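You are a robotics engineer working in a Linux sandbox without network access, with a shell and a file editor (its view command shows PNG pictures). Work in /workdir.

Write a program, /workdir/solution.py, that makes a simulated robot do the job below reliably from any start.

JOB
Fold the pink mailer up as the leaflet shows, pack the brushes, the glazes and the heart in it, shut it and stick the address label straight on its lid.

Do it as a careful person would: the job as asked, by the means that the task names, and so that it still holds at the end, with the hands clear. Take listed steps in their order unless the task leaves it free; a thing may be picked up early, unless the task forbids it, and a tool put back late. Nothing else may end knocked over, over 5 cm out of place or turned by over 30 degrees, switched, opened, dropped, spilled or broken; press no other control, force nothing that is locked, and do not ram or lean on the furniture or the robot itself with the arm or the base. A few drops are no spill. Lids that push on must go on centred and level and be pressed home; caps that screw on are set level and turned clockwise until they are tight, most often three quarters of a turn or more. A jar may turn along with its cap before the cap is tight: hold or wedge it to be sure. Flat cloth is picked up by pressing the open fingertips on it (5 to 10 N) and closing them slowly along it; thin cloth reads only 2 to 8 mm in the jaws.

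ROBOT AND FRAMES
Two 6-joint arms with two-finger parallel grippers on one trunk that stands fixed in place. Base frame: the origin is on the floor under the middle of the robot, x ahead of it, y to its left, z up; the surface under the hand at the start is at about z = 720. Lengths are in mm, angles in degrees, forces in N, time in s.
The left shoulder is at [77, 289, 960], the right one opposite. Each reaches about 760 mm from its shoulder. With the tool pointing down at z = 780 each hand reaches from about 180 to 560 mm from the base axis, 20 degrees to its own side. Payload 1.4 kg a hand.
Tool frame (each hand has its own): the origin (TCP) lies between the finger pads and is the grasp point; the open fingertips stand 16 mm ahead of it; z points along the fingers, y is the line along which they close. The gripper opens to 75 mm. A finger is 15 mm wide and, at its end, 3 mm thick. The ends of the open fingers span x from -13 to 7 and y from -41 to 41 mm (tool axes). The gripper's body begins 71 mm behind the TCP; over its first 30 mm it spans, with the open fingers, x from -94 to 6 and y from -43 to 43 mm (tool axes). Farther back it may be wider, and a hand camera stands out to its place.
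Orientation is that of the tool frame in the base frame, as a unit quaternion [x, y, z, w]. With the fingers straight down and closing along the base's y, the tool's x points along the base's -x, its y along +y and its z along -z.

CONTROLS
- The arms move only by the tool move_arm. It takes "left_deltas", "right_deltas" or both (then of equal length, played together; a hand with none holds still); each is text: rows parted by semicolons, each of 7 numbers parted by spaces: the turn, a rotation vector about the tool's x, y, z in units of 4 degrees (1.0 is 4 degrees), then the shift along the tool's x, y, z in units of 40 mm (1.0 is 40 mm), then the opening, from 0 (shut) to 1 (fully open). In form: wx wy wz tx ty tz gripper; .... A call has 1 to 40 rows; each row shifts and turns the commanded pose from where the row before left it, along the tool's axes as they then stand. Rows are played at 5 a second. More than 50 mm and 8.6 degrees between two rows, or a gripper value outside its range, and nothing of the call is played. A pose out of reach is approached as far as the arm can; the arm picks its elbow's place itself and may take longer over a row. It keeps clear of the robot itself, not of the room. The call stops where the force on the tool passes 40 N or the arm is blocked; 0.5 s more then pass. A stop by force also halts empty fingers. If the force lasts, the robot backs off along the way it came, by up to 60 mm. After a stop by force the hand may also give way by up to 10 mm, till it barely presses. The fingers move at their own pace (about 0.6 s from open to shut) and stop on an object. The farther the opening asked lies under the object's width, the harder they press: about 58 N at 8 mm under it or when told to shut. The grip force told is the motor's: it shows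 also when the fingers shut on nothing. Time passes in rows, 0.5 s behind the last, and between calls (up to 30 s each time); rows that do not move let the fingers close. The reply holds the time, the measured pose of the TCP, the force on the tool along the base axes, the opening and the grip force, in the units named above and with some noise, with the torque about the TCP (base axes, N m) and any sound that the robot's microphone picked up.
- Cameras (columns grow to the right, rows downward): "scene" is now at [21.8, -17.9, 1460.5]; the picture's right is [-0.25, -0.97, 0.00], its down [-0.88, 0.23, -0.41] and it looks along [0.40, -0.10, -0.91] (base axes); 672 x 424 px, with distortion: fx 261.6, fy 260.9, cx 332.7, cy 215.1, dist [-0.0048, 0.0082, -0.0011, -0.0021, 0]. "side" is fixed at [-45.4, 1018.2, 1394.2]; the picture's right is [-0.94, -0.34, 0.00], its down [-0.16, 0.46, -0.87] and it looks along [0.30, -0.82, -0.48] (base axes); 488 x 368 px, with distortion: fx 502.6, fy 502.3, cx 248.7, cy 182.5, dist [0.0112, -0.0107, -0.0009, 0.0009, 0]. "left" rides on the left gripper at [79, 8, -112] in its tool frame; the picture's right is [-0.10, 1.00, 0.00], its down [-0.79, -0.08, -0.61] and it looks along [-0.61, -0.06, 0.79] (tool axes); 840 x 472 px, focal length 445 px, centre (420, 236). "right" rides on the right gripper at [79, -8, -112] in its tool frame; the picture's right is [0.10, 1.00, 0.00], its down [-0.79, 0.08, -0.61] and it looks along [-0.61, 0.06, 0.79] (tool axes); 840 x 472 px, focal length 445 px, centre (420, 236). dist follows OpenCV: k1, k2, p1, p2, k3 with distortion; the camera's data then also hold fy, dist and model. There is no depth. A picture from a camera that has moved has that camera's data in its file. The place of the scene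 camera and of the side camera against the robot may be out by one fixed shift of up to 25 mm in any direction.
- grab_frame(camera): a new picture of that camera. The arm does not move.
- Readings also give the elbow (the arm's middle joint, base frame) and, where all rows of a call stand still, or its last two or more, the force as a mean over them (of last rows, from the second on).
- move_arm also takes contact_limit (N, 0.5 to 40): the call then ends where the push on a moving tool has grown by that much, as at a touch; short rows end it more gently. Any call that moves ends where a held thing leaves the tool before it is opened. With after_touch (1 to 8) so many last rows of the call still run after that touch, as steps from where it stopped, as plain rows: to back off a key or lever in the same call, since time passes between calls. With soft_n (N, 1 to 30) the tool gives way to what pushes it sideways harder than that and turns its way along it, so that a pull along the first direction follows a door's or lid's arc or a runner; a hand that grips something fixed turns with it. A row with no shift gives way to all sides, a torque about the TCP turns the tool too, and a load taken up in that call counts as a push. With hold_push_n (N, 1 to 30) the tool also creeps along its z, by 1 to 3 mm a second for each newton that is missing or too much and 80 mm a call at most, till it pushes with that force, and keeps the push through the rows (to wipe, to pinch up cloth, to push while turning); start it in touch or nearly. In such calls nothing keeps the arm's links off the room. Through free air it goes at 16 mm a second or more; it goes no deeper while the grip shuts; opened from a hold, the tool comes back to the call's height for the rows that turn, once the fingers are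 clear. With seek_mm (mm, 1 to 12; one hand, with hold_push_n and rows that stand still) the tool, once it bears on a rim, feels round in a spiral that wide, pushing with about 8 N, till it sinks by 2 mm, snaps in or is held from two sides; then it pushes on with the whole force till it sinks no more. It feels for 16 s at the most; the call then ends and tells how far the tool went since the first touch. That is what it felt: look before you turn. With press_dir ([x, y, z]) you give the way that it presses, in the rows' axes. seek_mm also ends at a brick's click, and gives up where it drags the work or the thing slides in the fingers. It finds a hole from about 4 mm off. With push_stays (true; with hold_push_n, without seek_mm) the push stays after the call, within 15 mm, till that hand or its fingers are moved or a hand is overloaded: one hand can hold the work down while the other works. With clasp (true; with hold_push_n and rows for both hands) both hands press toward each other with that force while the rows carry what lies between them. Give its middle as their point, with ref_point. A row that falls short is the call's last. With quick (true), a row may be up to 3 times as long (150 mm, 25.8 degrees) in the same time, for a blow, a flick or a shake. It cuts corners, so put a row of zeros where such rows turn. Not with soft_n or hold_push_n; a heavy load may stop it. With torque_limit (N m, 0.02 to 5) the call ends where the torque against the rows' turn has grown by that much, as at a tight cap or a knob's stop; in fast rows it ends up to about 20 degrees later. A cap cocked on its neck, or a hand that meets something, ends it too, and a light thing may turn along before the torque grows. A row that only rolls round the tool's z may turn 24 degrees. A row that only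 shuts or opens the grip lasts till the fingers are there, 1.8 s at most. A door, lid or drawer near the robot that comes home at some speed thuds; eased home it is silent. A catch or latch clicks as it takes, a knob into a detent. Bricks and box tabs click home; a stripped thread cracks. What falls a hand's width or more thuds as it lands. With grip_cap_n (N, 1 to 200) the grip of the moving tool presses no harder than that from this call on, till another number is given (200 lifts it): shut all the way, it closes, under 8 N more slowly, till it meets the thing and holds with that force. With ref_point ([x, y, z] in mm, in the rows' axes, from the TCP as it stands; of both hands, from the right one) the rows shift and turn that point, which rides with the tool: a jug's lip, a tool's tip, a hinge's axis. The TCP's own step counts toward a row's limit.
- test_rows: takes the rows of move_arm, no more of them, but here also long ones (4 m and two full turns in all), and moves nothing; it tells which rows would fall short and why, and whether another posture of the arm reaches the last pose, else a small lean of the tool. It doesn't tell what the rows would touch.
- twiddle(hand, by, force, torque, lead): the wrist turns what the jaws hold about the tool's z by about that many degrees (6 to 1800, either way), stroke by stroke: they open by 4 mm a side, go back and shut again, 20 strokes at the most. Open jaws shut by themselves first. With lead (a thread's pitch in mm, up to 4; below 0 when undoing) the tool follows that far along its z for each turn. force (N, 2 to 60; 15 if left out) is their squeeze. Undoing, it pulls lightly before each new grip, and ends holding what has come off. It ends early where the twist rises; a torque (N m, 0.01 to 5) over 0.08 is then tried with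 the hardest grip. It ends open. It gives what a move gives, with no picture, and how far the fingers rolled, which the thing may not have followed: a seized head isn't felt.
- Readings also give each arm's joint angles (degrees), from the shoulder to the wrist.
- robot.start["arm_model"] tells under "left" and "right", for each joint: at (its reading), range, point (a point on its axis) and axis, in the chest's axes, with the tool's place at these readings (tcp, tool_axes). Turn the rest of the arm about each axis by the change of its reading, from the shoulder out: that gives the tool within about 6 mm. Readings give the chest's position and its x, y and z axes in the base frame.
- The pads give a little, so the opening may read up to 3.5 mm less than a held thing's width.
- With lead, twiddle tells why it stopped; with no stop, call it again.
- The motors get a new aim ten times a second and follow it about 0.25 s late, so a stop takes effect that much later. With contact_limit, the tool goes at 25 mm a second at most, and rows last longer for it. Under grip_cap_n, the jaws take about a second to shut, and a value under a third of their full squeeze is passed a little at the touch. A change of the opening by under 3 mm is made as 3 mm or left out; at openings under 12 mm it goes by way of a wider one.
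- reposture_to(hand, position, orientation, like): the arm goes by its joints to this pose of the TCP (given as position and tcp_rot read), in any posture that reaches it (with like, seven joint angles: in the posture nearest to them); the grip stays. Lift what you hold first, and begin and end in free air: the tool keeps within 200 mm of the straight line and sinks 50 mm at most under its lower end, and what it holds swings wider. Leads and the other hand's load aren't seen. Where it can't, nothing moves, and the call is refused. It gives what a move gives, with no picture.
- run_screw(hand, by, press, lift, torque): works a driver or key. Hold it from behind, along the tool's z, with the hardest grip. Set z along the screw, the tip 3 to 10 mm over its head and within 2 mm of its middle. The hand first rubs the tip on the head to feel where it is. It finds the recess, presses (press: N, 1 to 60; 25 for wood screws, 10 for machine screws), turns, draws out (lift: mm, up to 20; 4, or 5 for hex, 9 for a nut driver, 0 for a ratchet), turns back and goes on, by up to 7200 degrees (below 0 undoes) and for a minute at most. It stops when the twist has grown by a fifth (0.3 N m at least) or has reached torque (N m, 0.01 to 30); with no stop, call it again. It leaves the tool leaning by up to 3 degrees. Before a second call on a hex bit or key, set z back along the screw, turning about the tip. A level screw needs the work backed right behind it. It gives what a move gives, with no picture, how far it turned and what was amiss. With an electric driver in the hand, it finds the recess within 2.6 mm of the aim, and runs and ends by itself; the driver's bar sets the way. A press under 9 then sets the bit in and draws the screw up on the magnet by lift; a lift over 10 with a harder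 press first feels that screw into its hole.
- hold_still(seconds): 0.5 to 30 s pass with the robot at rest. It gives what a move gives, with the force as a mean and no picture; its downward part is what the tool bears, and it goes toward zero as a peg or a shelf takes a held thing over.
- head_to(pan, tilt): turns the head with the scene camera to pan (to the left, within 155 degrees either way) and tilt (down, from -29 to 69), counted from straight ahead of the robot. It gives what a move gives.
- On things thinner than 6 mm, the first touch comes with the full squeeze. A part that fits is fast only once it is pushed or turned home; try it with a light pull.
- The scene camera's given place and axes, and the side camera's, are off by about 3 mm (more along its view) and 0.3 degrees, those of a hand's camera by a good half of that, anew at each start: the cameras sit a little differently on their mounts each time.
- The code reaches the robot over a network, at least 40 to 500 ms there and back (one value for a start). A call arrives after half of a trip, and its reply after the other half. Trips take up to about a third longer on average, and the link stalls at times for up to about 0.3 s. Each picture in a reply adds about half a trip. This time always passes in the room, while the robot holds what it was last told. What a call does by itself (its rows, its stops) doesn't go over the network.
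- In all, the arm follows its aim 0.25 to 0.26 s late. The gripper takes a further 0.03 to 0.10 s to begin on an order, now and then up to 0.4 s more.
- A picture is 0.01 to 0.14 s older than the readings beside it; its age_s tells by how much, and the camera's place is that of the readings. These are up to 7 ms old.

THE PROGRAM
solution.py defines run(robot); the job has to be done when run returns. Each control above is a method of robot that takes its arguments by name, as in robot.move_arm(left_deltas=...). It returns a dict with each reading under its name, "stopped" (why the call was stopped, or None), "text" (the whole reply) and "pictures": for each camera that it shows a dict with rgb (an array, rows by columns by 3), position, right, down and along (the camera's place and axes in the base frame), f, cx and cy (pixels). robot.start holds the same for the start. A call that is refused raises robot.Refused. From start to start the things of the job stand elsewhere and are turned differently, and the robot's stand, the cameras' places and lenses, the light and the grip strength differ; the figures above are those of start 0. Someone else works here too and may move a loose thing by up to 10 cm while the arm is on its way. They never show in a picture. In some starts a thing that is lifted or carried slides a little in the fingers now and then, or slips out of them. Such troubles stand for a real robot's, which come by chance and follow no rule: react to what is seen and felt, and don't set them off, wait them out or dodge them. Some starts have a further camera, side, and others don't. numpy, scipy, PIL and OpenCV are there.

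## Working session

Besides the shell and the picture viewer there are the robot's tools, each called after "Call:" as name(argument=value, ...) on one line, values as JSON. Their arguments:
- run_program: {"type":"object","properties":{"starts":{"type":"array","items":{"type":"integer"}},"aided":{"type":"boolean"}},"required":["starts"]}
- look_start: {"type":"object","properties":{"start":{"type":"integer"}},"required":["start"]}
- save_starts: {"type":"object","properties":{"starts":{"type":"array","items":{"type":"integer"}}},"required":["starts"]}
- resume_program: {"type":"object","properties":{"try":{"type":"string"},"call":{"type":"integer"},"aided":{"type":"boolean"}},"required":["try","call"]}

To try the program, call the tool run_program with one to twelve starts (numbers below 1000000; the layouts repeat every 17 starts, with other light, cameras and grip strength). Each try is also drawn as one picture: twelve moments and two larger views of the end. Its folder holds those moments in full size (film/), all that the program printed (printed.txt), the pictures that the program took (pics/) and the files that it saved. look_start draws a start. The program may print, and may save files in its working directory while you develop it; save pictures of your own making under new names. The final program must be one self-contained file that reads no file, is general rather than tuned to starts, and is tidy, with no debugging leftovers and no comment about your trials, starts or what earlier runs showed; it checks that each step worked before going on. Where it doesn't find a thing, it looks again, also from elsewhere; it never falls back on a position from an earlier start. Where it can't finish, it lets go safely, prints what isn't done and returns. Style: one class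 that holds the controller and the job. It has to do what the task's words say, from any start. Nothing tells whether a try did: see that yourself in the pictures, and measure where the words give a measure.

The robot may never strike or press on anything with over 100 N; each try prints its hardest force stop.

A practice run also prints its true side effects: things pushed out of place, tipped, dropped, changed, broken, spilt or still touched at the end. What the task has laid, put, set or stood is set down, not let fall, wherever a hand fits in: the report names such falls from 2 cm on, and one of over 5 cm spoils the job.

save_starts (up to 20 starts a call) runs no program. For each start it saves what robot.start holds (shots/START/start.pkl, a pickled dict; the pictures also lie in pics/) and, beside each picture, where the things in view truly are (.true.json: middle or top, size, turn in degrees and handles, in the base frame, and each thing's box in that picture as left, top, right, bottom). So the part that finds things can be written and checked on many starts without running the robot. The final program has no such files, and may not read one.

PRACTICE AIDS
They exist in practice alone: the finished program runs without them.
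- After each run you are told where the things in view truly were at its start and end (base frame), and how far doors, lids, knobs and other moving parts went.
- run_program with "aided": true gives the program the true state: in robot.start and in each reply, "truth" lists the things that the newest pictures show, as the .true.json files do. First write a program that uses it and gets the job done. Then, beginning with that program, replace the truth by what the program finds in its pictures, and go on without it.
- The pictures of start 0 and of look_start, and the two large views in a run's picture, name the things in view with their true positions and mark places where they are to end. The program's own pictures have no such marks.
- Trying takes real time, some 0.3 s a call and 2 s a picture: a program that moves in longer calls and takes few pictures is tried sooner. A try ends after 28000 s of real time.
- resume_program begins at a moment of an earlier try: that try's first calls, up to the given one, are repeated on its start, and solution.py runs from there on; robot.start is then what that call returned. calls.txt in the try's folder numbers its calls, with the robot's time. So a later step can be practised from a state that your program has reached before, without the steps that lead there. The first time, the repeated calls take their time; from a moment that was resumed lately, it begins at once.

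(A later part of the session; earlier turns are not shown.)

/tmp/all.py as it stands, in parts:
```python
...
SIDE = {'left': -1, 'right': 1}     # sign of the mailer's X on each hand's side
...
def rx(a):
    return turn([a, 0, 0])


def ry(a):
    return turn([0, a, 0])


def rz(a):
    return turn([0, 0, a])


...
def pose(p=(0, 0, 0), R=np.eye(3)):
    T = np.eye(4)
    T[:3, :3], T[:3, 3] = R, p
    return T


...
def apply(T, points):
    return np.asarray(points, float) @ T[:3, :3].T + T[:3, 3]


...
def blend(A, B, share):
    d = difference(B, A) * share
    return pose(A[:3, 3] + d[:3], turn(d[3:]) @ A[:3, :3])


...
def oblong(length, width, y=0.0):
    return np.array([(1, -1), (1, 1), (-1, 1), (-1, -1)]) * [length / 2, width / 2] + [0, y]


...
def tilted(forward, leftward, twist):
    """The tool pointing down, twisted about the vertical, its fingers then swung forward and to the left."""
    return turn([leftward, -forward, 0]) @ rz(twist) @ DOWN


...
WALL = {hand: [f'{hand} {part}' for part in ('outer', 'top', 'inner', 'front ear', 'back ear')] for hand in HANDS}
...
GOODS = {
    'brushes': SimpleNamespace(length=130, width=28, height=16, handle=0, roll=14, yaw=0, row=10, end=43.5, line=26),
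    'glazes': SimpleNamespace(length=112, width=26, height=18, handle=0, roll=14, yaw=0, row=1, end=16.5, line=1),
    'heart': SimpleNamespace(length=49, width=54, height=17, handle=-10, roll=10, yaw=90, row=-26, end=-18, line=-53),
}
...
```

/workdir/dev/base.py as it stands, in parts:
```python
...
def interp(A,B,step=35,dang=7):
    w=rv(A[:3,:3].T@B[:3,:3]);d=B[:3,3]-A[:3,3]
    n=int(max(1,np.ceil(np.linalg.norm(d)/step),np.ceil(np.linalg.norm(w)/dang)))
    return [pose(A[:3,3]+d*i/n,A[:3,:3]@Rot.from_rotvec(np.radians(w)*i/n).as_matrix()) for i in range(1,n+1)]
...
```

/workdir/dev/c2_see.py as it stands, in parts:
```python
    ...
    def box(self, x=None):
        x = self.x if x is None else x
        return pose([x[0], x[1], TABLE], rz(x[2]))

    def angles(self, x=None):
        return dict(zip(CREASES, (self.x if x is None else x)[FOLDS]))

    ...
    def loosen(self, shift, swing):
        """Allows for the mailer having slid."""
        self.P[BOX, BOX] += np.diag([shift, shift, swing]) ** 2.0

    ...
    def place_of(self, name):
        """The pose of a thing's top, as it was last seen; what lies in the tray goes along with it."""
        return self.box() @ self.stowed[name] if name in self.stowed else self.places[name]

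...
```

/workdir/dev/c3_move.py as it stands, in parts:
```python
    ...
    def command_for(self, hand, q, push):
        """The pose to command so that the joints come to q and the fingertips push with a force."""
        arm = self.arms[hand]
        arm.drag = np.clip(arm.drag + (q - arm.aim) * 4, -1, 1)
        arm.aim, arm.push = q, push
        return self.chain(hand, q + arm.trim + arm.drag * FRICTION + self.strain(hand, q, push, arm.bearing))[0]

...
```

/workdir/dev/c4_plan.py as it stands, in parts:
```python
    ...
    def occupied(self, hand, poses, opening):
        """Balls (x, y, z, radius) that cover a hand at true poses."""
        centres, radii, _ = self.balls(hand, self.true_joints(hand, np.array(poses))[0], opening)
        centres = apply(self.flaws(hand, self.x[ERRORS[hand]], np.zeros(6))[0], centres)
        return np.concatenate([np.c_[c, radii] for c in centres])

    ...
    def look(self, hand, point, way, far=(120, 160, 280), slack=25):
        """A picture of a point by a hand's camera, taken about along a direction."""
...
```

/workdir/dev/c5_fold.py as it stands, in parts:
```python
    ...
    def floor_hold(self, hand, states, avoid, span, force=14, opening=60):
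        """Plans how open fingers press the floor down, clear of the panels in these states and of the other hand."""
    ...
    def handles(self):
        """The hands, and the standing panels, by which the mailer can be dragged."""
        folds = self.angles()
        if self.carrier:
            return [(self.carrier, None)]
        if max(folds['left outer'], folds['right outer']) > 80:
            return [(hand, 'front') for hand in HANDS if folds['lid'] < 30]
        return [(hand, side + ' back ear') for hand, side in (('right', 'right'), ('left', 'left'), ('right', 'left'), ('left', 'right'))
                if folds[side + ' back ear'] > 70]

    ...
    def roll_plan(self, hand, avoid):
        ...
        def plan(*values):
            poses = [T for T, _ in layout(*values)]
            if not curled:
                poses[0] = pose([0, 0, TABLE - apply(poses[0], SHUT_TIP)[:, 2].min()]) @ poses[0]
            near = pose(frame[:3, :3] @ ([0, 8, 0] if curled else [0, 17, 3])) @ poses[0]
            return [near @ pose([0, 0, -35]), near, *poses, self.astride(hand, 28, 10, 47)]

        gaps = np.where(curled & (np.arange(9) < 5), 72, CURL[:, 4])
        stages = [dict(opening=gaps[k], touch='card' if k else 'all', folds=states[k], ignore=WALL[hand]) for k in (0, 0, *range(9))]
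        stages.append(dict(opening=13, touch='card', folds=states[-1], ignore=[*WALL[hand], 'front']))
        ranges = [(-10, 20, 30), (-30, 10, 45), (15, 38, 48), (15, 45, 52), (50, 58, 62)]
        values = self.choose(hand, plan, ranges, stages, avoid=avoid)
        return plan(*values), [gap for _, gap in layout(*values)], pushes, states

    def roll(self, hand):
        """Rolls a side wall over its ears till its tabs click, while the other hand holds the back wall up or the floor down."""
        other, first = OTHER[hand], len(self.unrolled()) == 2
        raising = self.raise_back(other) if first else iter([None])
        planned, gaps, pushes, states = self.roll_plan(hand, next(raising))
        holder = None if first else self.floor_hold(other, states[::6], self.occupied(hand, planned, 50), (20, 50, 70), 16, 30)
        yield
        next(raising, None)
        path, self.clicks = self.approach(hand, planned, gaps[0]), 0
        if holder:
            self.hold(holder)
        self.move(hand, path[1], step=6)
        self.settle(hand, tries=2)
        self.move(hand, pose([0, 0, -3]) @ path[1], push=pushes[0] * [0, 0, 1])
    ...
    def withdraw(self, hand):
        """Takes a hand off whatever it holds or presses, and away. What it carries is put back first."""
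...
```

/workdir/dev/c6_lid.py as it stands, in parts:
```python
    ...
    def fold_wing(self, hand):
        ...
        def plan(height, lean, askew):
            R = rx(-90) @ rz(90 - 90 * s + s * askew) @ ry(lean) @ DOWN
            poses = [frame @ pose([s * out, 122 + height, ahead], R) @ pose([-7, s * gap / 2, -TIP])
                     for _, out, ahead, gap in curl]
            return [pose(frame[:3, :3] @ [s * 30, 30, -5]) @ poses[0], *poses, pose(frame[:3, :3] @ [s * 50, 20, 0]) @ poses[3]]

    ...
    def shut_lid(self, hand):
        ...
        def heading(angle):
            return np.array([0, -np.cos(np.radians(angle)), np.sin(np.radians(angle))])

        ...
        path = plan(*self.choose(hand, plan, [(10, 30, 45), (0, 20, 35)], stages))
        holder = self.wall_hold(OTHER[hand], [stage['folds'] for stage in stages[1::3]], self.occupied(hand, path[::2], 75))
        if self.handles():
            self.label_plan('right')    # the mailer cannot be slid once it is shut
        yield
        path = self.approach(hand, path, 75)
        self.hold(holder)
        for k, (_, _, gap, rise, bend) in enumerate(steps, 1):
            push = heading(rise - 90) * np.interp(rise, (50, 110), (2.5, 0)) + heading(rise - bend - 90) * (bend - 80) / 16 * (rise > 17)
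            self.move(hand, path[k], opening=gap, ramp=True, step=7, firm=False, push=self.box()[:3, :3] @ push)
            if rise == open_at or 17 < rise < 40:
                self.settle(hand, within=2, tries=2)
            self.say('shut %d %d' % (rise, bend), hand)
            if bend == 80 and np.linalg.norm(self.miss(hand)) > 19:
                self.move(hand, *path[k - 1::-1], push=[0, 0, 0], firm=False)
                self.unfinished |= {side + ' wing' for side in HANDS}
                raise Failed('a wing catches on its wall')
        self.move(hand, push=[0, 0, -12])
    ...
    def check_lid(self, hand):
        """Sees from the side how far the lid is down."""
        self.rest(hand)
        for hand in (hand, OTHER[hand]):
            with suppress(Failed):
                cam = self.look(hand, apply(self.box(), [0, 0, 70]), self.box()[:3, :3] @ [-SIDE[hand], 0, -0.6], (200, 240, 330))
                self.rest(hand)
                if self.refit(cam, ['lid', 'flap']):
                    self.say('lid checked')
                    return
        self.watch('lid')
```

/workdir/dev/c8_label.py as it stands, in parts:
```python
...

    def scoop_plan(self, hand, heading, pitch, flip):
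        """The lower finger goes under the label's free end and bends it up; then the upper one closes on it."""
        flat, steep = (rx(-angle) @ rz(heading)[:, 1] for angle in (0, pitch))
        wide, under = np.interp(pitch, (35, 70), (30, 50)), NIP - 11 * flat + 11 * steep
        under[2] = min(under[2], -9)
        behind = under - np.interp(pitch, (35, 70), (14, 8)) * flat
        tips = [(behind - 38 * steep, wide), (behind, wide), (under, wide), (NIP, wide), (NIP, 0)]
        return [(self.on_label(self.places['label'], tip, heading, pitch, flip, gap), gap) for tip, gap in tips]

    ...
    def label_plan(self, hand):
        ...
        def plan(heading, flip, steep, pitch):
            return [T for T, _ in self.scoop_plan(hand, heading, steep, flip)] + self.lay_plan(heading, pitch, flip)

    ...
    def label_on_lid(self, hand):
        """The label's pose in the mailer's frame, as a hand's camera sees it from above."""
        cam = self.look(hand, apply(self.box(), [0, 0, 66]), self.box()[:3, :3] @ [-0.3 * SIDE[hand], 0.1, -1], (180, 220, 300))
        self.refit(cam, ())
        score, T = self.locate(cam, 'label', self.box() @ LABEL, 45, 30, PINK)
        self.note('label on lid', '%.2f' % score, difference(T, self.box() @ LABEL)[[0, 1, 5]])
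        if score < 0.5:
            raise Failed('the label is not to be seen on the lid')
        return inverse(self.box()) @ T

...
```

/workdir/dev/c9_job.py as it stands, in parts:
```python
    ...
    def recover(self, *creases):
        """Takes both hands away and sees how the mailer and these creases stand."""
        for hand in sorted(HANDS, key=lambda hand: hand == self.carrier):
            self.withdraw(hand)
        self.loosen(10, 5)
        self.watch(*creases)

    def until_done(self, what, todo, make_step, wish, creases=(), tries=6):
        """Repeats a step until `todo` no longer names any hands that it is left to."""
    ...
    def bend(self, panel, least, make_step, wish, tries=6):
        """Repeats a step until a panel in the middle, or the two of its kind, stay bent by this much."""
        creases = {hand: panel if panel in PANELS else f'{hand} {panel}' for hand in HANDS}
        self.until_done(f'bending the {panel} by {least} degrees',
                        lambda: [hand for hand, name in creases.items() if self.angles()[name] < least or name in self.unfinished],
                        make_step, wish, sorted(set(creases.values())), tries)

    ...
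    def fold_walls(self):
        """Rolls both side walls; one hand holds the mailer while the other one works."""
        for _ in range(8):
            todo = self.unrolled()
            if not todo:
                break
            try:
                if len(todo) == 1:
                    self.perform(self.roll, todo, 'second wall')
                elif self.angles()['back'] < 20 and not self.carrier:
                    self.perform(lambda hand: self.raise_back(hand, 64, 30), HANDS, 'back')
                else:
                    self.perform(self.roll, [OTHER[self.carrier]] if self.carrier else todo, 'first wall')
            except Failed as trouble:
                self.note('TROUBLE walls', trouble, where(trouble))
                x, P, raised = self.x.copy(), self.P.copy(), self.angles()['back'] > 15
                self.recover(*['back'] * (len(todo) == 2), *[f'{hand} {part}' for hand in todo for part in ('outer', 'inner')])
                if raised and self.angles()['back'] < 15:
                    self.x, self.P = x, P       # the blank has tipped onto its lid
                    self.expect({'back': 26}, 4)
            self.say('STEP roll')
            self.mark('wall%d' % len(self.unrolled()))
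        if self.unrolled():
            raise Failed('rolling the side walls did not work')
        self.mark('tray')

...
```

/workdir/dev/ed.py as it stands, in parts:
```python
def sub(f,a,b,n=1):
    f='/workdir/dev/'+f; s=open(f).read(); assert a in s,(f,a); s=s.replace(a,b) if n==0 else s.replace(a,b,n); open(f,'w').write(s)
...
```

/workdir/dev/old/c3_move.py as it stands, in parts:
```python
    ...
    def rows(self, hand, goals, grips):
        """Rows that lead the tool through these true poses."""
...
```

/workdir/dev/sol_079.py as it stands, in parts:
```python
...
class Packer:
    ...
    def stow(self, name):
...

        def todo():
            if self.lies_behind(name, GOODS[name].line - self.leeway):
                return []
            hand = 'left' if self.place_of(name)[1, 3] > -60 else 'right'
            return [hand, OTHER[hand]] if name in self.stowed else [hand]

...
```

```bash
cd /workdir/dev; sed -n 255,262p c2_see.py; echo ...; sed -n 370,374p c2_see.py; echo ...; sed -n 34,58p c3_move.py; echo ...; sed -n 174,180p c4_plan.py; echo ...; sed -n 207,211p c4_plan.py; echo ...; sed -n 24,29p c5_fold.py; echo ...; sed -n 143,150p c5_fold.py; echo ...; sed -n 194,198p c5_fold.py; echo ...; sed -n 264,269p c5_fold.py; grep -n "def watch" -A32 c4_plan.py; grep -n "def perform" -A50 c4_plan.py
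```

```text
        """The outlines of what may hide one of the goods or be taken for it: the panels, and the goods packed before it."""
        for panel, T in panel_poses(self.angles()).items():
            yield apply(self.box() @ T, [(*corner, 0) for corner in PANELS[panel][3]])
        for other in list(GOODS)[:list(GOODS).index(name)]:
            if other in self.stowed:
                yield apply(self.place_of(other), [(*corner, 0) for corner in oblong(GOODS[other].length, GOODS[other].width)])

    def match(self, cam, name, frame, reach, yaws, scale, ground):
...

    def seek(self, cam, name, reach, swing, centre=None):
        """Looks in a picture for one of the goods, within a reach of a centre or of where it was. Returns whether it is there."""
        last, found = self.place_of(name), [(0.0, None)]
        centre = last[:3, 3] if centre is None else centre
...
            owed, arm.owed = arm.owed, np.zeros(3)
            if owed.any() and hand not in aims:     # a stop has taken the push off the hand that holds the work
                self.drive({hand: [arm.aim]}, pushes={hand: owed}, firm=False)
        pushes = {hand: (pushes or {}).get(hand, self.arms[hand].push) for hand in aims}
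        count = max(max(len(qs), int(np.linalg.norm(pushes[hand] - self.arms[hand].push) / 3.5)) for hand, qs in aims.items())
        stations = {}
        for hand, qs in aims.items():
            arm, grip = self.arms[hand], (grips or {}).get(hand, self.arms[hand].grip)
            qs = np.array([arm.aim, *qs])
            qs = np.array([np.interp(np.linspace(0, 1, count + 1), np.linspace(0, 1, len(qs)), q) for q in qs.T]).T
            stations[hand] = [
                SimpleNamespace(command=self.command_for(hand, q, push) if k else arm.command, aim=q, push=push, grip=opening)
                for k, (q, push, opening) in enumerate(zip(qs, np.linspace(arm.push, pushes[hand], count + 1),
                                                           np.linspace(arm.grip if ramp else grip, grip, count + 1)))]
            arm.grip = grip
        rows = {hand: stations[hand][:1] for hand in aims}
        for k in range(count):
            parts = max(len(between(way[k].command, way[k + 1].command, 45, 8)) for way in stations.values())
            for hand, way in stations.items():
                rows[hand] += [SimpleNamespace(**{**vars(way[k + 1]), 'command': blend(way[k].command, way[k + 1].command, share)})
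                               for share in np.arange(1, parts + 1) / parts]
        return all(self.send({hand: way[k:k + 41] for hand, way in rows.items()}, **options)
                   for k in range(0, len(rows[next(iter(aims))]) - 1, 40))

    def send(self, ways, firm=True, **options):
...
        """A picture of a point by a hand's camera, taken about along a direction."""
        heading, lean = np.degrees(np.arctan2(way[1], way[0])), np.degrees(np.arctan2(np.hypot(*way[:2]), -way[2]))

        def plan(heading, lean, roll, far):
            return [pose(point, rz(heading) @ tilted(lean, 0, 0) @ rz(roll)) @ pose([0, 0, -far], ry(25)) @ pose([-79, 0, 112])]

        def unhidden(*values):
...

    def rethink(self, cam, creases):
        """Seeks the mailer anew, at any turn and with any angle of its large panels. Returns whether the best fit will do."""
        x, P = self.x, self.P
        fits = [(self.misfit(cam) - 0.04, x, P)]
...
        frame = self.crease(name)

        def grip(along, lean, flip, roll):
            return SimpleNamespace(hand=hand, name=name, frame=frame, width=width, along=along, lean=lean, flip=flip, roll=roll)

        def plan(*values):
...
        frame = self.crease('front')

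        def plan(along, lean, flip):
            T = self.standing(ry(lean) @ DOWN @ rz(180 * (flip > 0)), np.array([along, 0, 9]))
            aside = pose([0, 33, 0]) @ T
            return [frame @ pose([0, 0, 60]) @ aside, frame @ aside, *[frame @ pose(R=rx(a)) @ T for a in (0, 24, 49, 24, -10)]]

        stages = [dict(opening=75)] + [dict(opening=75, touch='card')]
...
            return [pose([0, 0, 30]) @ T] + [T] * len(states)

        stages = [dict(opening=0, touch='card')] + [dict(opening=0, touch='card', folds=s, ignore=WALL[hand]) for s in states]
        path = plan(*self.choose(hand, plan, [(-35, -10, 20), (28, 42, 58)], stages, avoid=avoid))
        return SimpleNamespace(hand=hand, pose=path[1], opening=0, force=11)
...

        ranges = [(0, 0.5, 1), (-200, 30 * SIDE[hand], 200), (-90, 0, 90)]
        ranges += [(-65, v, 65) for x, y in liked for v in self.box()[:2, :2] @ [x, y]]
        stages = [dict(opening=0, touch='card', folds=c.state, ignore=[c.name]) for c in (*contacts[:1] * 2, *contacts, *contacts[-1:] * 2)]
        return plan(*self.choose(hand, plan, ranges, stages, merit))

222:    def watch(self, *creases):
223-        """Finds the mailer anew from the head, and checks the angles of these creases."""
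224-        for pan in (0, 15, -15):
225-            if pan:
226-                self.take(self.robot.head_to(pan=pan, tilt=62))
227-            cam = self.shot('scene')
228-            if (self.refit(cam, creases) and self.misfit(cam) < 0.15) or self.rethink(cam, creases):
229-                self.say('watched')
230-                return cam
231-        raise Failed('the mailer is not to be seen')
232-
233-    def survey(self):
234-        """Finds the blank, measures the errors of both arms against it, and finds the other things."""
235-        self.play({hand: [self.rest_pose(hand)] for hand in HANDS}, step=40, swing=7)
236-        self.take(self.robot.head_to(pan=0, tilt=62))
237-        self.x[BOX] = 400, 0, -90
238-        self.search_mailer(self.shot('scene'), 180)
239-        self.loosen(25, 2)
240-        self.watch()
241-        for hand in HANDS:
242-            for swing, lean, roll, back in ((0, 15, 0, 170), (-25, 35, 50, 180), (25, 35, -50, 180), (0, 5, 0, 130)):
243-                centre = apply(self.box(), [0, 30, 0])
244-                heading = np.degrees(np.arctan2(*(centre - self.arms[hand].base)[1::-1]))
245-
246-                def plan(lean, back):
247-                    return [pose(centre, rz(heading + swing) @ tilted(lean, 0, 0) @ rz(roll)) @ pose([0, 0, -back])]
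248-
249-                with suppress(Failed):
250-                    values = self.choose(hand, plan, [(0, lean, 65), (120, back, 300)], [dict(opening=75)])
251-                    self.go(hand, plan(*values)[0], 75)
252-                    if self.track(self.shot(hand)):
253-                        continue
254-                self.withdraw(hand)
322:    def perform(self, make_step, hands, wish, enough=0.65):
323-        """Does a step with one of these hands, after sliding the mailer to a better place if it is cramped."""
324-        here, best = self.x[BOX].copy(), SimpleNamespace(room=0.1, step=None)
325-        elsewhere = self.free_ways(hands, wish) if self.handles() else ()
326-        for k, (hand, way) in enumerate(chain([(hand, [here]) for hand in hands], islice(elsewhere, 26))):
327-            step, least = make_step(hand), best.room + 0.1 * (best.step is not None)
328-            room, drag = self.rehearse(step, way[-1], least), None
329-            if room > 0 and len(way) > 1:
330-                drag = next((d for d in (self.drag(way, *handle) for handle in self.handles())
331-                             if self.rehearse(d, here, 0.4) > 0), None)
332-            self.note('rehearsed', wish, hand, way[-1], '%.2f' % room, drag is not None)
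333-            if room > 0 and (drag or len(way) == 1):
334-                best = SimpleNamespace(room=room, step=step, hand=hand, place=way[-1], drag=drag)
335-            if best.room >= enough - 0.04 * max(k - 4, 0):
336-                break
337-        if best.step is None:
338-            raise Failed('there is no place on the table that leaves room for the hands')
339-        if best.drag:
340-            self.planned = self.box()
341-            next(best.drag, None)
342-            if np.abs((self.x[BOX] - best.place) / (12, 12, 5)).max() > 1:
343-                raise Failed('the mailer did not follow')
344-        self.planned = self.box(best.place)
345-        next(best.step, None)
346-        self.apart, self.aloof = APART, ALOOF
347-
348-    def shifted(self, path):
349-        """Planned poses, carried over to where the mailer is now."""
350-        return [self.box() @ inverse(self.planned) @ T for T in path]
351-
352-    def approach(self, hand, path, opening):
353-        """Goes to the first pose of a planned path, and corrects the path by what the hand's camera sees there."""
354-        self.go(hand, self.shifted(path)[0], opening)
355-        self.loosen(1, 0.4)
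356-        shift = slice(ERRORS[hand].start + 6, ERRORS[hand].start + 8)
357-        self.P[shift, shift] += 0.5 * np.eye(2)
358-        cam = self.shot(hand)
359-        if not self.track(cam) and self.misfit(cam) > (0.16 if self.stowed or len(self.arms[hand].cargo) else 0.04):
360-            raise Failed('the mailer is not where it was')
361-        return self.shifted(path)
```

```bash
cd /workdir/dev; cat > /tmp/t1.py <<'EOF'
from ed import *
sub('c2_see.py', """                yield apply(self.place_of(other), [(*corner, 0) for corner in oblong(GOODS[other].length, GOODS[other].width)])""",
"""                corners = oblong(GOODS[other].length, GOODS[other].width)
                yield apply(self.place_of(other), [(*corner, 0) for corner in corners])""")
sub('c2_see.py', "Looks in a picture for one of the goods, within a reach of a centre or of where it was. Returns whether it is there.",
"Whether a picture shows one of the goods within a reach of a centre, or of where it was. Keeps its place.")
sub('c3_move.py', """        count = max(max(len(qs), int(np.linalg.norm(pushes[hand] - self.arms[hand].push) / 3.5)) for hand, qs in aims.items())""",
"""        count = max(max(len(qs), int(np.linalg.norm(pushes[hand] - self.arms[hand].push) / 3.5))
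                    for hand, qs in aims.items())""")
sub('c3_move.py', """                SimpleNamespace(command=self.command_for(hand, q, push) if k else arm.command, aim=q, push=push, grip=opening)
""", """                SimpleNamespace(command=self.command_for(hand, q, push) if k else arm.command,
                                aim=q, push=push, grip=opening)
""")
sub('c3_move.py', """                rows[hand] += [SimpleNamespace(**{**vars(way[k + 1]), 'command': blend(way[k].command, way[k + 1].command, share)})
                               for share in np.arange(1, parts + 1) / parts]""",
"""                commands = [blend(way[k].command, way[k + 1].command, share) for share in np.arange(1, parts + 1) / parts]
                rows[hand] += [SimpleNamespace(**{**vars(way[k + 1]), 'command': command}) for command in commands]""")
sub('c4_plan.py', """            return [pose(point, rz(heading) @ tilted(lean, 0, 0) @ rz(roll)) @ pose([0, 0, -far], ry(25)) @ pose([-79, 0, 112])]""",
"""            view = pose(point, rz(heading) @ tilted(lean, 0, 0) @ rz(roll))
            return [view @ pose([0, 0, -far], ry(25)) @ pose([-79, 0, 112])]""")
sub('c4_plan.py', "Seeks the mailer anew, at any turn and with any angle of its large panels. Returns whether the best fit will do.",
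"Seeks the mailer anew, at any turn and any angle of its large panels. Returns whether the best fit will do.")
sub('c5_fold.py', """            return SimpleNamespace(hand=hand, name=name, frame=frame, width=width, along=along, lean=lean, flip=flip, roll=roll)""",
"""            return SimpleNamespace(hand=hand, name=name, frame=frame, width=width,
                                   along=along, lean=lean, flip=flip, roll=roll)""")
sub('c5_fold.py', """            return [frame @ pose([0, 0, 60]) @ aside, frame @ aside, *[frame @ pose(R=rx(a)) @ T for a in (0, 24, 49, 24, -10)]]""",
"""            rocking = [frame @ pose(R=rx(angle)) @ T for angle in (0, 24, 49, 24, -10)]
            return [frame @ pose([0, 0, 60]) @ aside, frame @ aside, *rocking]""")
sub('c5_fold.py', """        stages = [dict(opening=0, touch='card')] + [dict(opening=0, touch='card', folds=s, ignore=WALL[hand]) for s in states]""",
"""        stages = [dict(opening=0, touch='card')]
        stages += [dict(opening=0, touch='card', folds=state, ignore=WALL[hand]) for state in states]""")
sub('c5_fold.py', """        stages = [dict(opening=0, touch='card', folds=c.state, ignore=[c.name]) for c in (*contacts[:1] * 2, *contacts, *contacts[-1:] * 2)]""",
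"""        stages = [dict(opening=0, touch='card', folds=c.state, ignore=[c.name])
                  for c in (*contacts[:1] * 2, *contacts, *contacts[-1:] * 2)]""")
sub('c5_fold.py', """        return [(hand, side + ' back ear') for hand, side in (('right', 'right'), ('left', 'left'), ('right', 'left'), ('left', 'right'))
                if folds[side + ' back ear'] > 70]""",
"""        pairs = ('right', 'right'), ('left', 'left'), ('right', 'left'), ('left', 'right')
        return [(hand, side + ' back ear') for hand, side in pairs if folds[side + ' back ear'] > 70]""")
sub('c5_fold.py', """        stages = [dict(opening=gaps[k], touch='card' if k else 'all', folds=states[k], ignore=WALL[hand]) for k in (0, 0, *range(9))]""",
"""        stages = [dict(opening=gaps[k], touch='card' if k else 'all', folds=states[k], ignore=WALL[hand])
                  for k in (0, 0, *range(9))]""")
sub('c5_fold.py', "Rolls a side wall over its ears till its tabs click, while the other hand holds the back wall up or the floor down.",
"Rolls a side wall over its ears till its tabs click; the other hand holds the back wall up or the floor down.")
sub('c5_fold.py', """        holder = None if first else self.floor_hold(other, states[::6], self.occupied(hand, planned, 50), (20, 50, 70), 16, 30)""",
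"""        holder = not first and self.floor_hold(other, states[::6], self.occupied(hand, planned, 50), (20, 50, 70), 16, 30)""")
sub('c6_lid.py', """            return [pose(frame[:3, :3] @ [s * 30, 30, -5]) @ poses[0], *poses, pose(frame[:3, :3] @ [s * 50, 20, 0]) @ poses[3]]""",
"""            coming, going = (pose(frame[:3, :3] @ shift) for shift in ([s * 30, 30, -5], [s * 50, 20, 0]))
            return [coming @ poses[0], *poses, going @ poses[3]]""")
sub('c6_lid.py', """            push = heading(rise - 90) * np.interp(rise, (50, 110), (2.5, 0)) + heading(rise - bend - 90) * (bend - 80) / 16 * (rise > 17)""",
"""            push = heading(rise - 90) * np.interp(rise, (50, 110), (2.5, 0))
            push += heading(rise - bend - 90) * (bend - 80) / 16 * (rise > 17)""")
sub('c6_lid.py', """                cam = self.look(hand, apply(self.box(), [0, 0, 70]), self.box()[:3, :3] @ [-SIDE[hand], 0, -0.6], (200, 240, 330))""",
"""                way = self.box()[:3, :3] @ [-SIDE[hand], 0, -0.6]
                cam = self.look(hand, apply(self.box(), [0, 0, 70]), way, (200, 240, 330))""")
sub('c8_label.py', """        cam = self.look(hand, apply(self.box(), [0, 0, 66]), self.box()[:3, :3] @ [-0.3 * SIDE[hand], 0.1, -1], (180, 220, 300))""",
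"""        way = self.box()[:3, :3] @ [-0.3 * SIDE[hand], 0.1, -1]
        cam = self.look(hand, apply(self.box(), [0, 0, 66]), way, (180, 220, 300))""")
sub('c9_job.py', """        self.until_done(f'bending the {panel} by {least} degrees',
                        lambda: [hand for hand, name in creases.items() if self.angles()[name] < least or name in self.unfinished],
                        make_step, wish, sorted(set(creases.values())), tries)""",
"""
        def todo():
            return [hand for hand, name in creases.items() if self.angles()[name] < least or name in self.unfinished]

        self.until_done(f'bending the {panel} by {least} degrees', todo, make_step, wish, sorted({*creases.values()}), tries)""")
sub('c9_job.py', """                self.recover(*['back'] * (len(todo) == 2), *[f'{hand} {part}' for hand in todo for part in ('outer', 'inner')])""",
"""                walls = [f'{hand} {part}' for hand in todo for part in ('outer', 'inner')]
                self.recover(*['back'] * (len(todo) == 2), *walls)""")
sub('c9_job.py', """            self.withdraw(hand)
        self.loosen(10, 5)""", """            try:
                self.withdraw(hand)
            except Failed:      # stopped on its way: it goes on from there
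                self.withdraw(hand)
        self.loosen(10, 5)""")
sub('c8_label.py', "def scoop_plan(self, hand, heading", "def scoop_plan(self, heading")
sub('c8_label.py', "self.scoop_plan(hand, heading", "self.scoop_plan(heading", 0)
EOF
PYTHONPATH=. python3 /tmp/t1.py; grep -n "scoop_plan" *.py | grep -v "^sol_" | head; bash dryall.sh 0 4 2>&1 | tail -8; python3 final.py
```

```text
c8_label.py:24:    def scoop_plan(self, heading, pitch, flip):
c8_label.py:46:            return [T for T, _ in self.scoop_plan(heading, steep, flip)] + self.lay_plan(heading, pitch, flip)
c8_label.py:66:        path = self.scoop_plan(heading, steep, flip)
e60.py:18:    def plan(heading,flip,steep): return [T for T,_ in j.scoop_plan(h,heading,steep,flip)]
== 0 STEP pressing the label on t993 cpu 164 [388.9 -34.  -89.8] DONE 
== 4 STEP pressing the label on t1049 cpu 171 [409.6 -30.7 -89. ] DONE 
unused functions ['run', '__init__']
unknown self. set()
unused globals []
undefined set()
2578 lines; longer than 125: 0 longer than 120: 43 max 125
```

```bash
cd /workdir; cp solution.py dev/final_v1.py; python3 -c "import ast;ast.parse(open('solution.py').read())"; grep -n "truth\|pickle\|open(" solution.py | head
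```

```text
(no output)
```

Call:
run_program(starts=[81,82,83,84,85,86,87,88,89,90,91,92])

```text
start 81: the program ran to its end; ended at 1812 s after 695 calls; force stops 0; side effects: none; picture: runs/090_start81/film.png
truly, at the start (base frame, mm): pink mailer middle [331.0, -160.0, 721.0], turned -80.0 degrees; brushes middle [413.0, 155.0, 738.0], turned -143.0 degrees; pink mailer inside top [335.0, -160.0, 723.0], turned -80.0 degrees; glazes middle [366.0, 213.0, 739.0], turned -138.0 degrees; heart middle [303.0, 260.0, 738.0], turned -147.0 degrees; address label middle [354.0, -551.0, 795.0], turned -90.0 degrees; pink mailer right outer wall middle [354.0, -288.0, 721.0], turned to -0.0 degrees (shut 90.0, open 0.0); pink mailer front wall middle [242.0, -176.0, 721.0], turned to 0.0 degrees (shut 90.0, open 0.0); pink mailer back wall middle [420.0, -144.0, 721.0], turned to -0.0 degrees (shut 90.0, open 0.0); pink mailer right front ear middle [264.0, -295.0, 721.0], turned to -0.0 degrees (shut 90.0, open 0.0); pink mailer right wall top middle [360.0, -323.0, 721.0], turned to -0.0 degrees (shut 90.0, open 0.0); pink mailer left inner wall middle [296.0, 36.0, 721.0], turned to 0.0 degrees (shut 90.0, open 0.0); pink mailer right back ear middle [440.0, -264.0, 721.0], turned to 0.0 degrees (shut 90.0, open 0.0); pink mailer left wall top middle [302.0, 2.0, 721.0], turned to -0.0 degrees (shut 90.0, open 0.0); pink mailer right inner wall middle [366.0, -356.0, 721.0], turned to 0.0 degrees (shut 90.0, open 0.0); pink mailer left outer wall middle [308.0, -32.0, 721.0], turned to -0.0 degrees (shut 90.0, open 0.0)
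truly, at the end (base frame, mm): pink mailer middle [428.0, -123.0, 721.0], turned -99.0 degrees; brushes middle [471.0, -125.0, 731.0], turned 80.0 degrees; pink mailer inside top [432.0, -124.0, 723.0], turned -99.0 degrees; glazes middle [444.0, -125.0, 732.0], turned 80.0 degrees; heart middle [405.0, -121.0, 731.0], turned -104.0 degrees; address label middle [426.0, -143.0, 784.0], turned -99.0 degrees; label feeder middle [399.0, -551.0, 757.0], turned -90.0 degrees; pink mailer right wall top middle [412.0, -217.0, 784.0], turned to 92.5 degrees (shut 90.0, open 0.0); pink mailer right front ear middle [380.0, -211.0, 752.0], turned to 89.7 degrees (shut 90.0, open 0.0); pink mailer right outer wall middle [412.0, -220.0, 753.0], turned to 89.6 degrees (shut 90.0, open 0.0); pink mailer right inner wall middle [413.0, -213.0, 753.0], turned to 86.8 degrees (shut 90.0, open 0.0); pink mailer right lid wing middle [415.0, -208.0, 759.0], turned to 92.5 degrees (shut 90.0, open 0.0); goods board middle [366.0, 213.0, 725.0], turned -141.0 degrees; pink mailer right back ear middle [444.0, -222.0, 751.0], turned to 89.9 degrees (shut 90.0, open 0.0); pink mailer lid middle [428.0, -123.0, 782.0], turned to 91.1 degrees (shut 90.0, open 0.0); pink mailer front wall middle [369.0, -113.0, 753.0], turned to 89.3 degrees (shut 90.0, open 0.0)
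truly, parts that move: pink mailer right outer wall turns from 90 (shut) to 0 (open) degrees: -0 at the start, -0 to 90.5 on the way, 89.6 at the end; pink mailer front wall turns from 90 (shut) to 0 (open) degrees: 0 at the start, 0 to 137.5 on the way, 89.3 at the end; pink mailer back wall turns from 90 (shut) to 0 (open) degrees: -0 at the start, -0.1 to 91.2 on the way, 91.1 at the end; pink mailer right front ear turns from 90 (shut) to 0 (open) degrees: -0 at the start, -4 to 160.4 on the way, 89.7 at the end; pink mailer right wall top turns from 90 (shut) to 0 (open) degrees: -0 at the start, -0.3 to 98.3 on the way, 92.5 at the end; pink mailer left inner wall turns from 90 (shut) to 0 (open) degrees: 0 at the start, 0 to 110.4 on the way, 89.6 at the end; pink mailer right back ear turns from 90 (shut) to 0 (open) degrees: 0 at the start, 0 to 172 on the way, 89.9 at the end; pink mailer left wall top turns from 90 (shut) to 0 (open) degrees: -0 at the start, -4.4 to 90.1 on the way, 89.7 at the end
Trying again: an arm was stopped: stopped in row 8 (right hand): the arm was blocked; the commanded pose is now the measured one.
The mailer is folded, packed, shut and labelled.

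start 82: the program ran to its end; ended at 1773 s after 757 calls; force stops 1, the hardest at 40 N; side effects: none; picture: runs/090_start82/film.png
truly, at the start (base frame, mm): pink mailer middle [369.0, -155.0, 721.0], turned -112.0 degrees; brushes middle [449.0, 214.0, 738.0], turned -159.0 degrees; pink mailer inside top [372.0, -157.0, 723.0], turned -112.0 degrees; glazes middle [420.0, 283.0, 739.0], turned -154.0 degrees; heart middle [373.0, 345.0, 738.0], turned -163.0 degrees; address label middle [439.0, -459.0, 795.0], turned -124.0 degrees; pink mailer front wall middle [285.0, -122.0, 721.0], turned to 0.0 degrees (shut 90.0, open 0.0); pink mailer right front ear middle [241.0, -235.0, 721.0], turned to -0.0 degrees (shut 90.0, open 0.0); pink mailer right outer wall middle [321.0, -276.0, 721.0], turned to -0.0 degrees (shut 90.0, open 0.0); pink mailer left front ear middle [330.0, -10.0, 721.0], turned to -0.0 degrees (shut 90.0, open 0.0); pink mailer right wall top middle [308.0, -308.0, 721.0], turned to -0.0 degrees (shut 90.0, open 0.0); pink mailer left inner wall middle [442.0, 30.0, 721.0], turned to 0.0 degrees (shut 90.0, open 0.0); goods board middle [420.0, 283.0, 725.0], turned -157.0 degrees; pink mailer back wall middle [453.0, -189.0, 721.0], turned to -0.0 degrees (shut 90.0, open 0.0); pink mailer left wall top middle [429.0, -2.0, 721.0], turned to -0.0 degrees (shut 90.0, open 0.0); pink mailer right inner wall middle [295.0, -340.0, 721.0], turned to 0.0 degrees (shut 90.0, open 0.0)
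truly, at the end (base frame, mm): pink mailer middle [415.0, -36.0, 721.0], turned -91.0 degrees; brushes middle [458.0, -35.0, 731.0], turned 89.0 degrees; pink mailer inside top [419.0, -37.0, 723.0], turned -91.0 degrees; glazes middle [430.0, -37.0, 732.0], turned 89.0 degrees; heart middle [392.0, -36.0, 731.0], turned -91.0 degrees; address label middle [419.0, -62.0, 784.0], turned -91.0 degrees; label feeder middle [476.0, -485.0, 757.0], turned -125.0 degrees; goods board middle [420.0, 283.0, 725.0], turned -157.0 degrees; pink mailer right wall top middle [414.0, -132.0, 784.0], turned to 92.7 degrees (shut 90.0, open 0.0); pink mailer right front ear middle [380.0, -131.0, 752.0], turned to 89.9 degrees (shut 90.0, open 0.0); pink mailer right outer wall middle [413.0, -135.0, 753.0], turned to 89.6 degrees (shut 90.0, open 0.0); pink mailer right inner wall middle [414.0, -128.0, 753.0], turned to 86.6 degrees (shut 90.0, open 0.0); pink mailer right lid wing middle [414.0, -122.0, 759.0], turned to 93.5 degrees (shut 90.0, open 0.0); pink mailer right back ear middle [446.0, -132.0, 751.0], turned to 90.0 degrees (shut 90.0, open 0.0)
truly, parts that move: pink mailer front wall turns from 90 (shut) to 0 (open) degrees: 0 at the start, 0 to 137.9 on the way, 89.2 at the end; pink mailer right front ear turns from 90 (shut) to 0 (open) degrees: -0 at the start, -4.7 to 159.1 on the way, 89.9 at the end; pink mailer right outer wall turns from 90 (shut) to 0 (open) degrees: -0 at the start, -0.1 to 90.5 on the way, 89.6 at the end; pink mailer left front ear turns from 90 (shut) to 0 (open) degrees: -0 at the start, -4.7 to 159.8 on the way, 89.5 at the end; pink mailer right wall top turns from 90 (shut) to 0 (open) degrees: -0 at the start, -0.2 to 98.2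 on the way, 92.7 at the end; pink mailer left inner wall turns from 90 (shut) to 0 (open) degrees: 0 at the start, 0 to 111.7 on the way, 88.9 at the end; pink mailer back wall turns from 90 (shut) to 0 (open) degrees: -0 at the start, -0.1 to 91.2 on the way, 91.2 at the end; pink mailer left wall top turns from 90 (shut) to 0 (open) degrees: -0 at the start, -4.2 to 91.4 on the way, 90.4 at the end
Trying again: the left arm was stopped on its way.
The mailer is folded, packed, shut and labelled.

start 83: the program ran to its end; ended at 2089 s after 784 calls; force stops 0; side effects: none; picture: runs/090_start83/film.png
truly, at the start (base frame, mm): pink mailer middle [378.0, 41.0, 721.0], turned -65.0 degrees; brushes middle [618.0, 430.0, 738.0], turned -110.0 degrees; pink mailer inside top [382.0, 43.0, 723.0], turned -65.0 degrees; glazes middle [547.0, 453.0, 739.0], turned -105.0 degrees; heart middle [469.0, 458.0, 738.0], turned -114.0 degrees; address label middle [410.0, -370.0, 795.0], turned -60.0 degrees; pink mailer left inner wall middle [295.0, 222.0, 721.0], turned to 0.0 degrees (shut 90.0, open 0.0); pink mailer left wall top middle [309.0, 191.0, 721.0], turned to -0.0 degrees (shut 90.0, open 0.0); pink mailer left outer wall middle [324.0, 159.0, 721.0], turned to -0.0 degrees (shut 90.0, open 0.0); pink mailer left back ear middle [409.0, 188.0, 721.0], turned to 0.0 degrees (shut 90.0, open 0.0); pink mailer left front ear middle [247.0, 114.0, 721.0], turned to -0.0 degrees (shut 90.0, open 0.0); pink mailer front wall middle [296.0, 4.0, 721.0], turned to 0.0 degrees (shut 90.0, open 0.0); pink mailer right front ear middle [347.0, -106.0, 721.0], turned to -0.0 degrees (shut 90.0, open 0.0); pink mailer left lid wing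 middle [496.0, 216.0, 721.0], turned to 0.0 degrees (shut 90.0, open 0.0); pink mailer back wall middle [460.0, 79.0, 721.0], turned to -0.0 degrees (shut 90.0, open 0.0); pink mailer right outer wall middle [432.0, -77.0, 721.0], turned to -0.0 degrees (shut 90.0, open 0.0)
truly, at the end (base frame, mm): pink mailer middle [412.0, -30.0, 721.0], turned -89.0 degrees; brushes middle [455.0, -24.0, 731.0], turned 91.0 degrees; pink mailer inside top [416.0, -30.0, 723.0], turned -89.0 degrees; glazes middle [427.0, -29.0, 732.0], turned 91.0 degrees; heart middle [390.0, -32.0, 731.0], turned -90.0 degrees; address label middle [412.0, -54.0, 784.0], turned -89.0 degrees; label feeder middle [449.0, -347.0, 757.0], turned -60.0 degrees; goods board middle [547.0, 453.0, 725.0], turned -108.0 degrees; pink mailer right wall top middle [412.0, -125.0, 784.0], turned to 93.3 degrees (shut 90.0, open 0.0); pink mailer right front ear middle [379.0, -125.0, 752.0], turned to 89.9 degrees (shut 90.0, open 0.0); pink mailer right outer wall middle [412.0, -129.0, 753.0], turned to 89.6 degrees (shut 90.0, open 0.0); pink mailer right inner wall middle [412.0, -122.0, 753.0], turned to 86.1 degrees (shut 90.0, open 0.0); pink mailer right lid wing middle [413.0, -116.0, 759.0], turned to 93.0 degrees (shut 90.0, open 0.0); pink mailer right back ear middle [444.0, -125.0, 751.0], turned to 90.0 degrees (shut 90.0, open 0.0)
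truly, parts that move: pink mailer left inner wall turns from 90 (shut) to 0 (open) degrees: 0 at the start, 0 to 110.6 on the way, 92.9 at the end; pink mailer left wall top turns from 90 (shut) to 0 (open) degrees: -0 at the start, -4.4 to 87.5 on the way, 86.5 at the end; pink mailer left outer wall turns from 90 (shut) to 0 (open) degrees: -0 at the start, -0 to 91.9 on the way, 89.6 at the end; pink mailer left back ear turns from 90 (shut) to 0 (open) degrees: 0 at the start, 0 to 172 on the way, 89.5 at the end; pink mailer left front ear turns from 90 (shut) to 0 (open) degrees: -0 at the start, -6.7 to 162.4 on the way, 89.5 at the end; pink mailer front wall turns from 90 (shut) to 0 (open) degrees: 0 at the start, 0 to 139.2 on the way, 89.2 at the end; pink mailer right front ear turns from 90 (shut) to 0 (open) degrees: -0 at the start, -6.7 to 160.2 on the way, 89.9 at the end; pink mailer left lid wing turns from 90 (shut) to 0 (open) degrees: 0 at the start, 0 to 155.9 on the way, 92.6 at the end
Trying again: the mailer is not where it was.
The mailer is folded, packed, shut and labelled.

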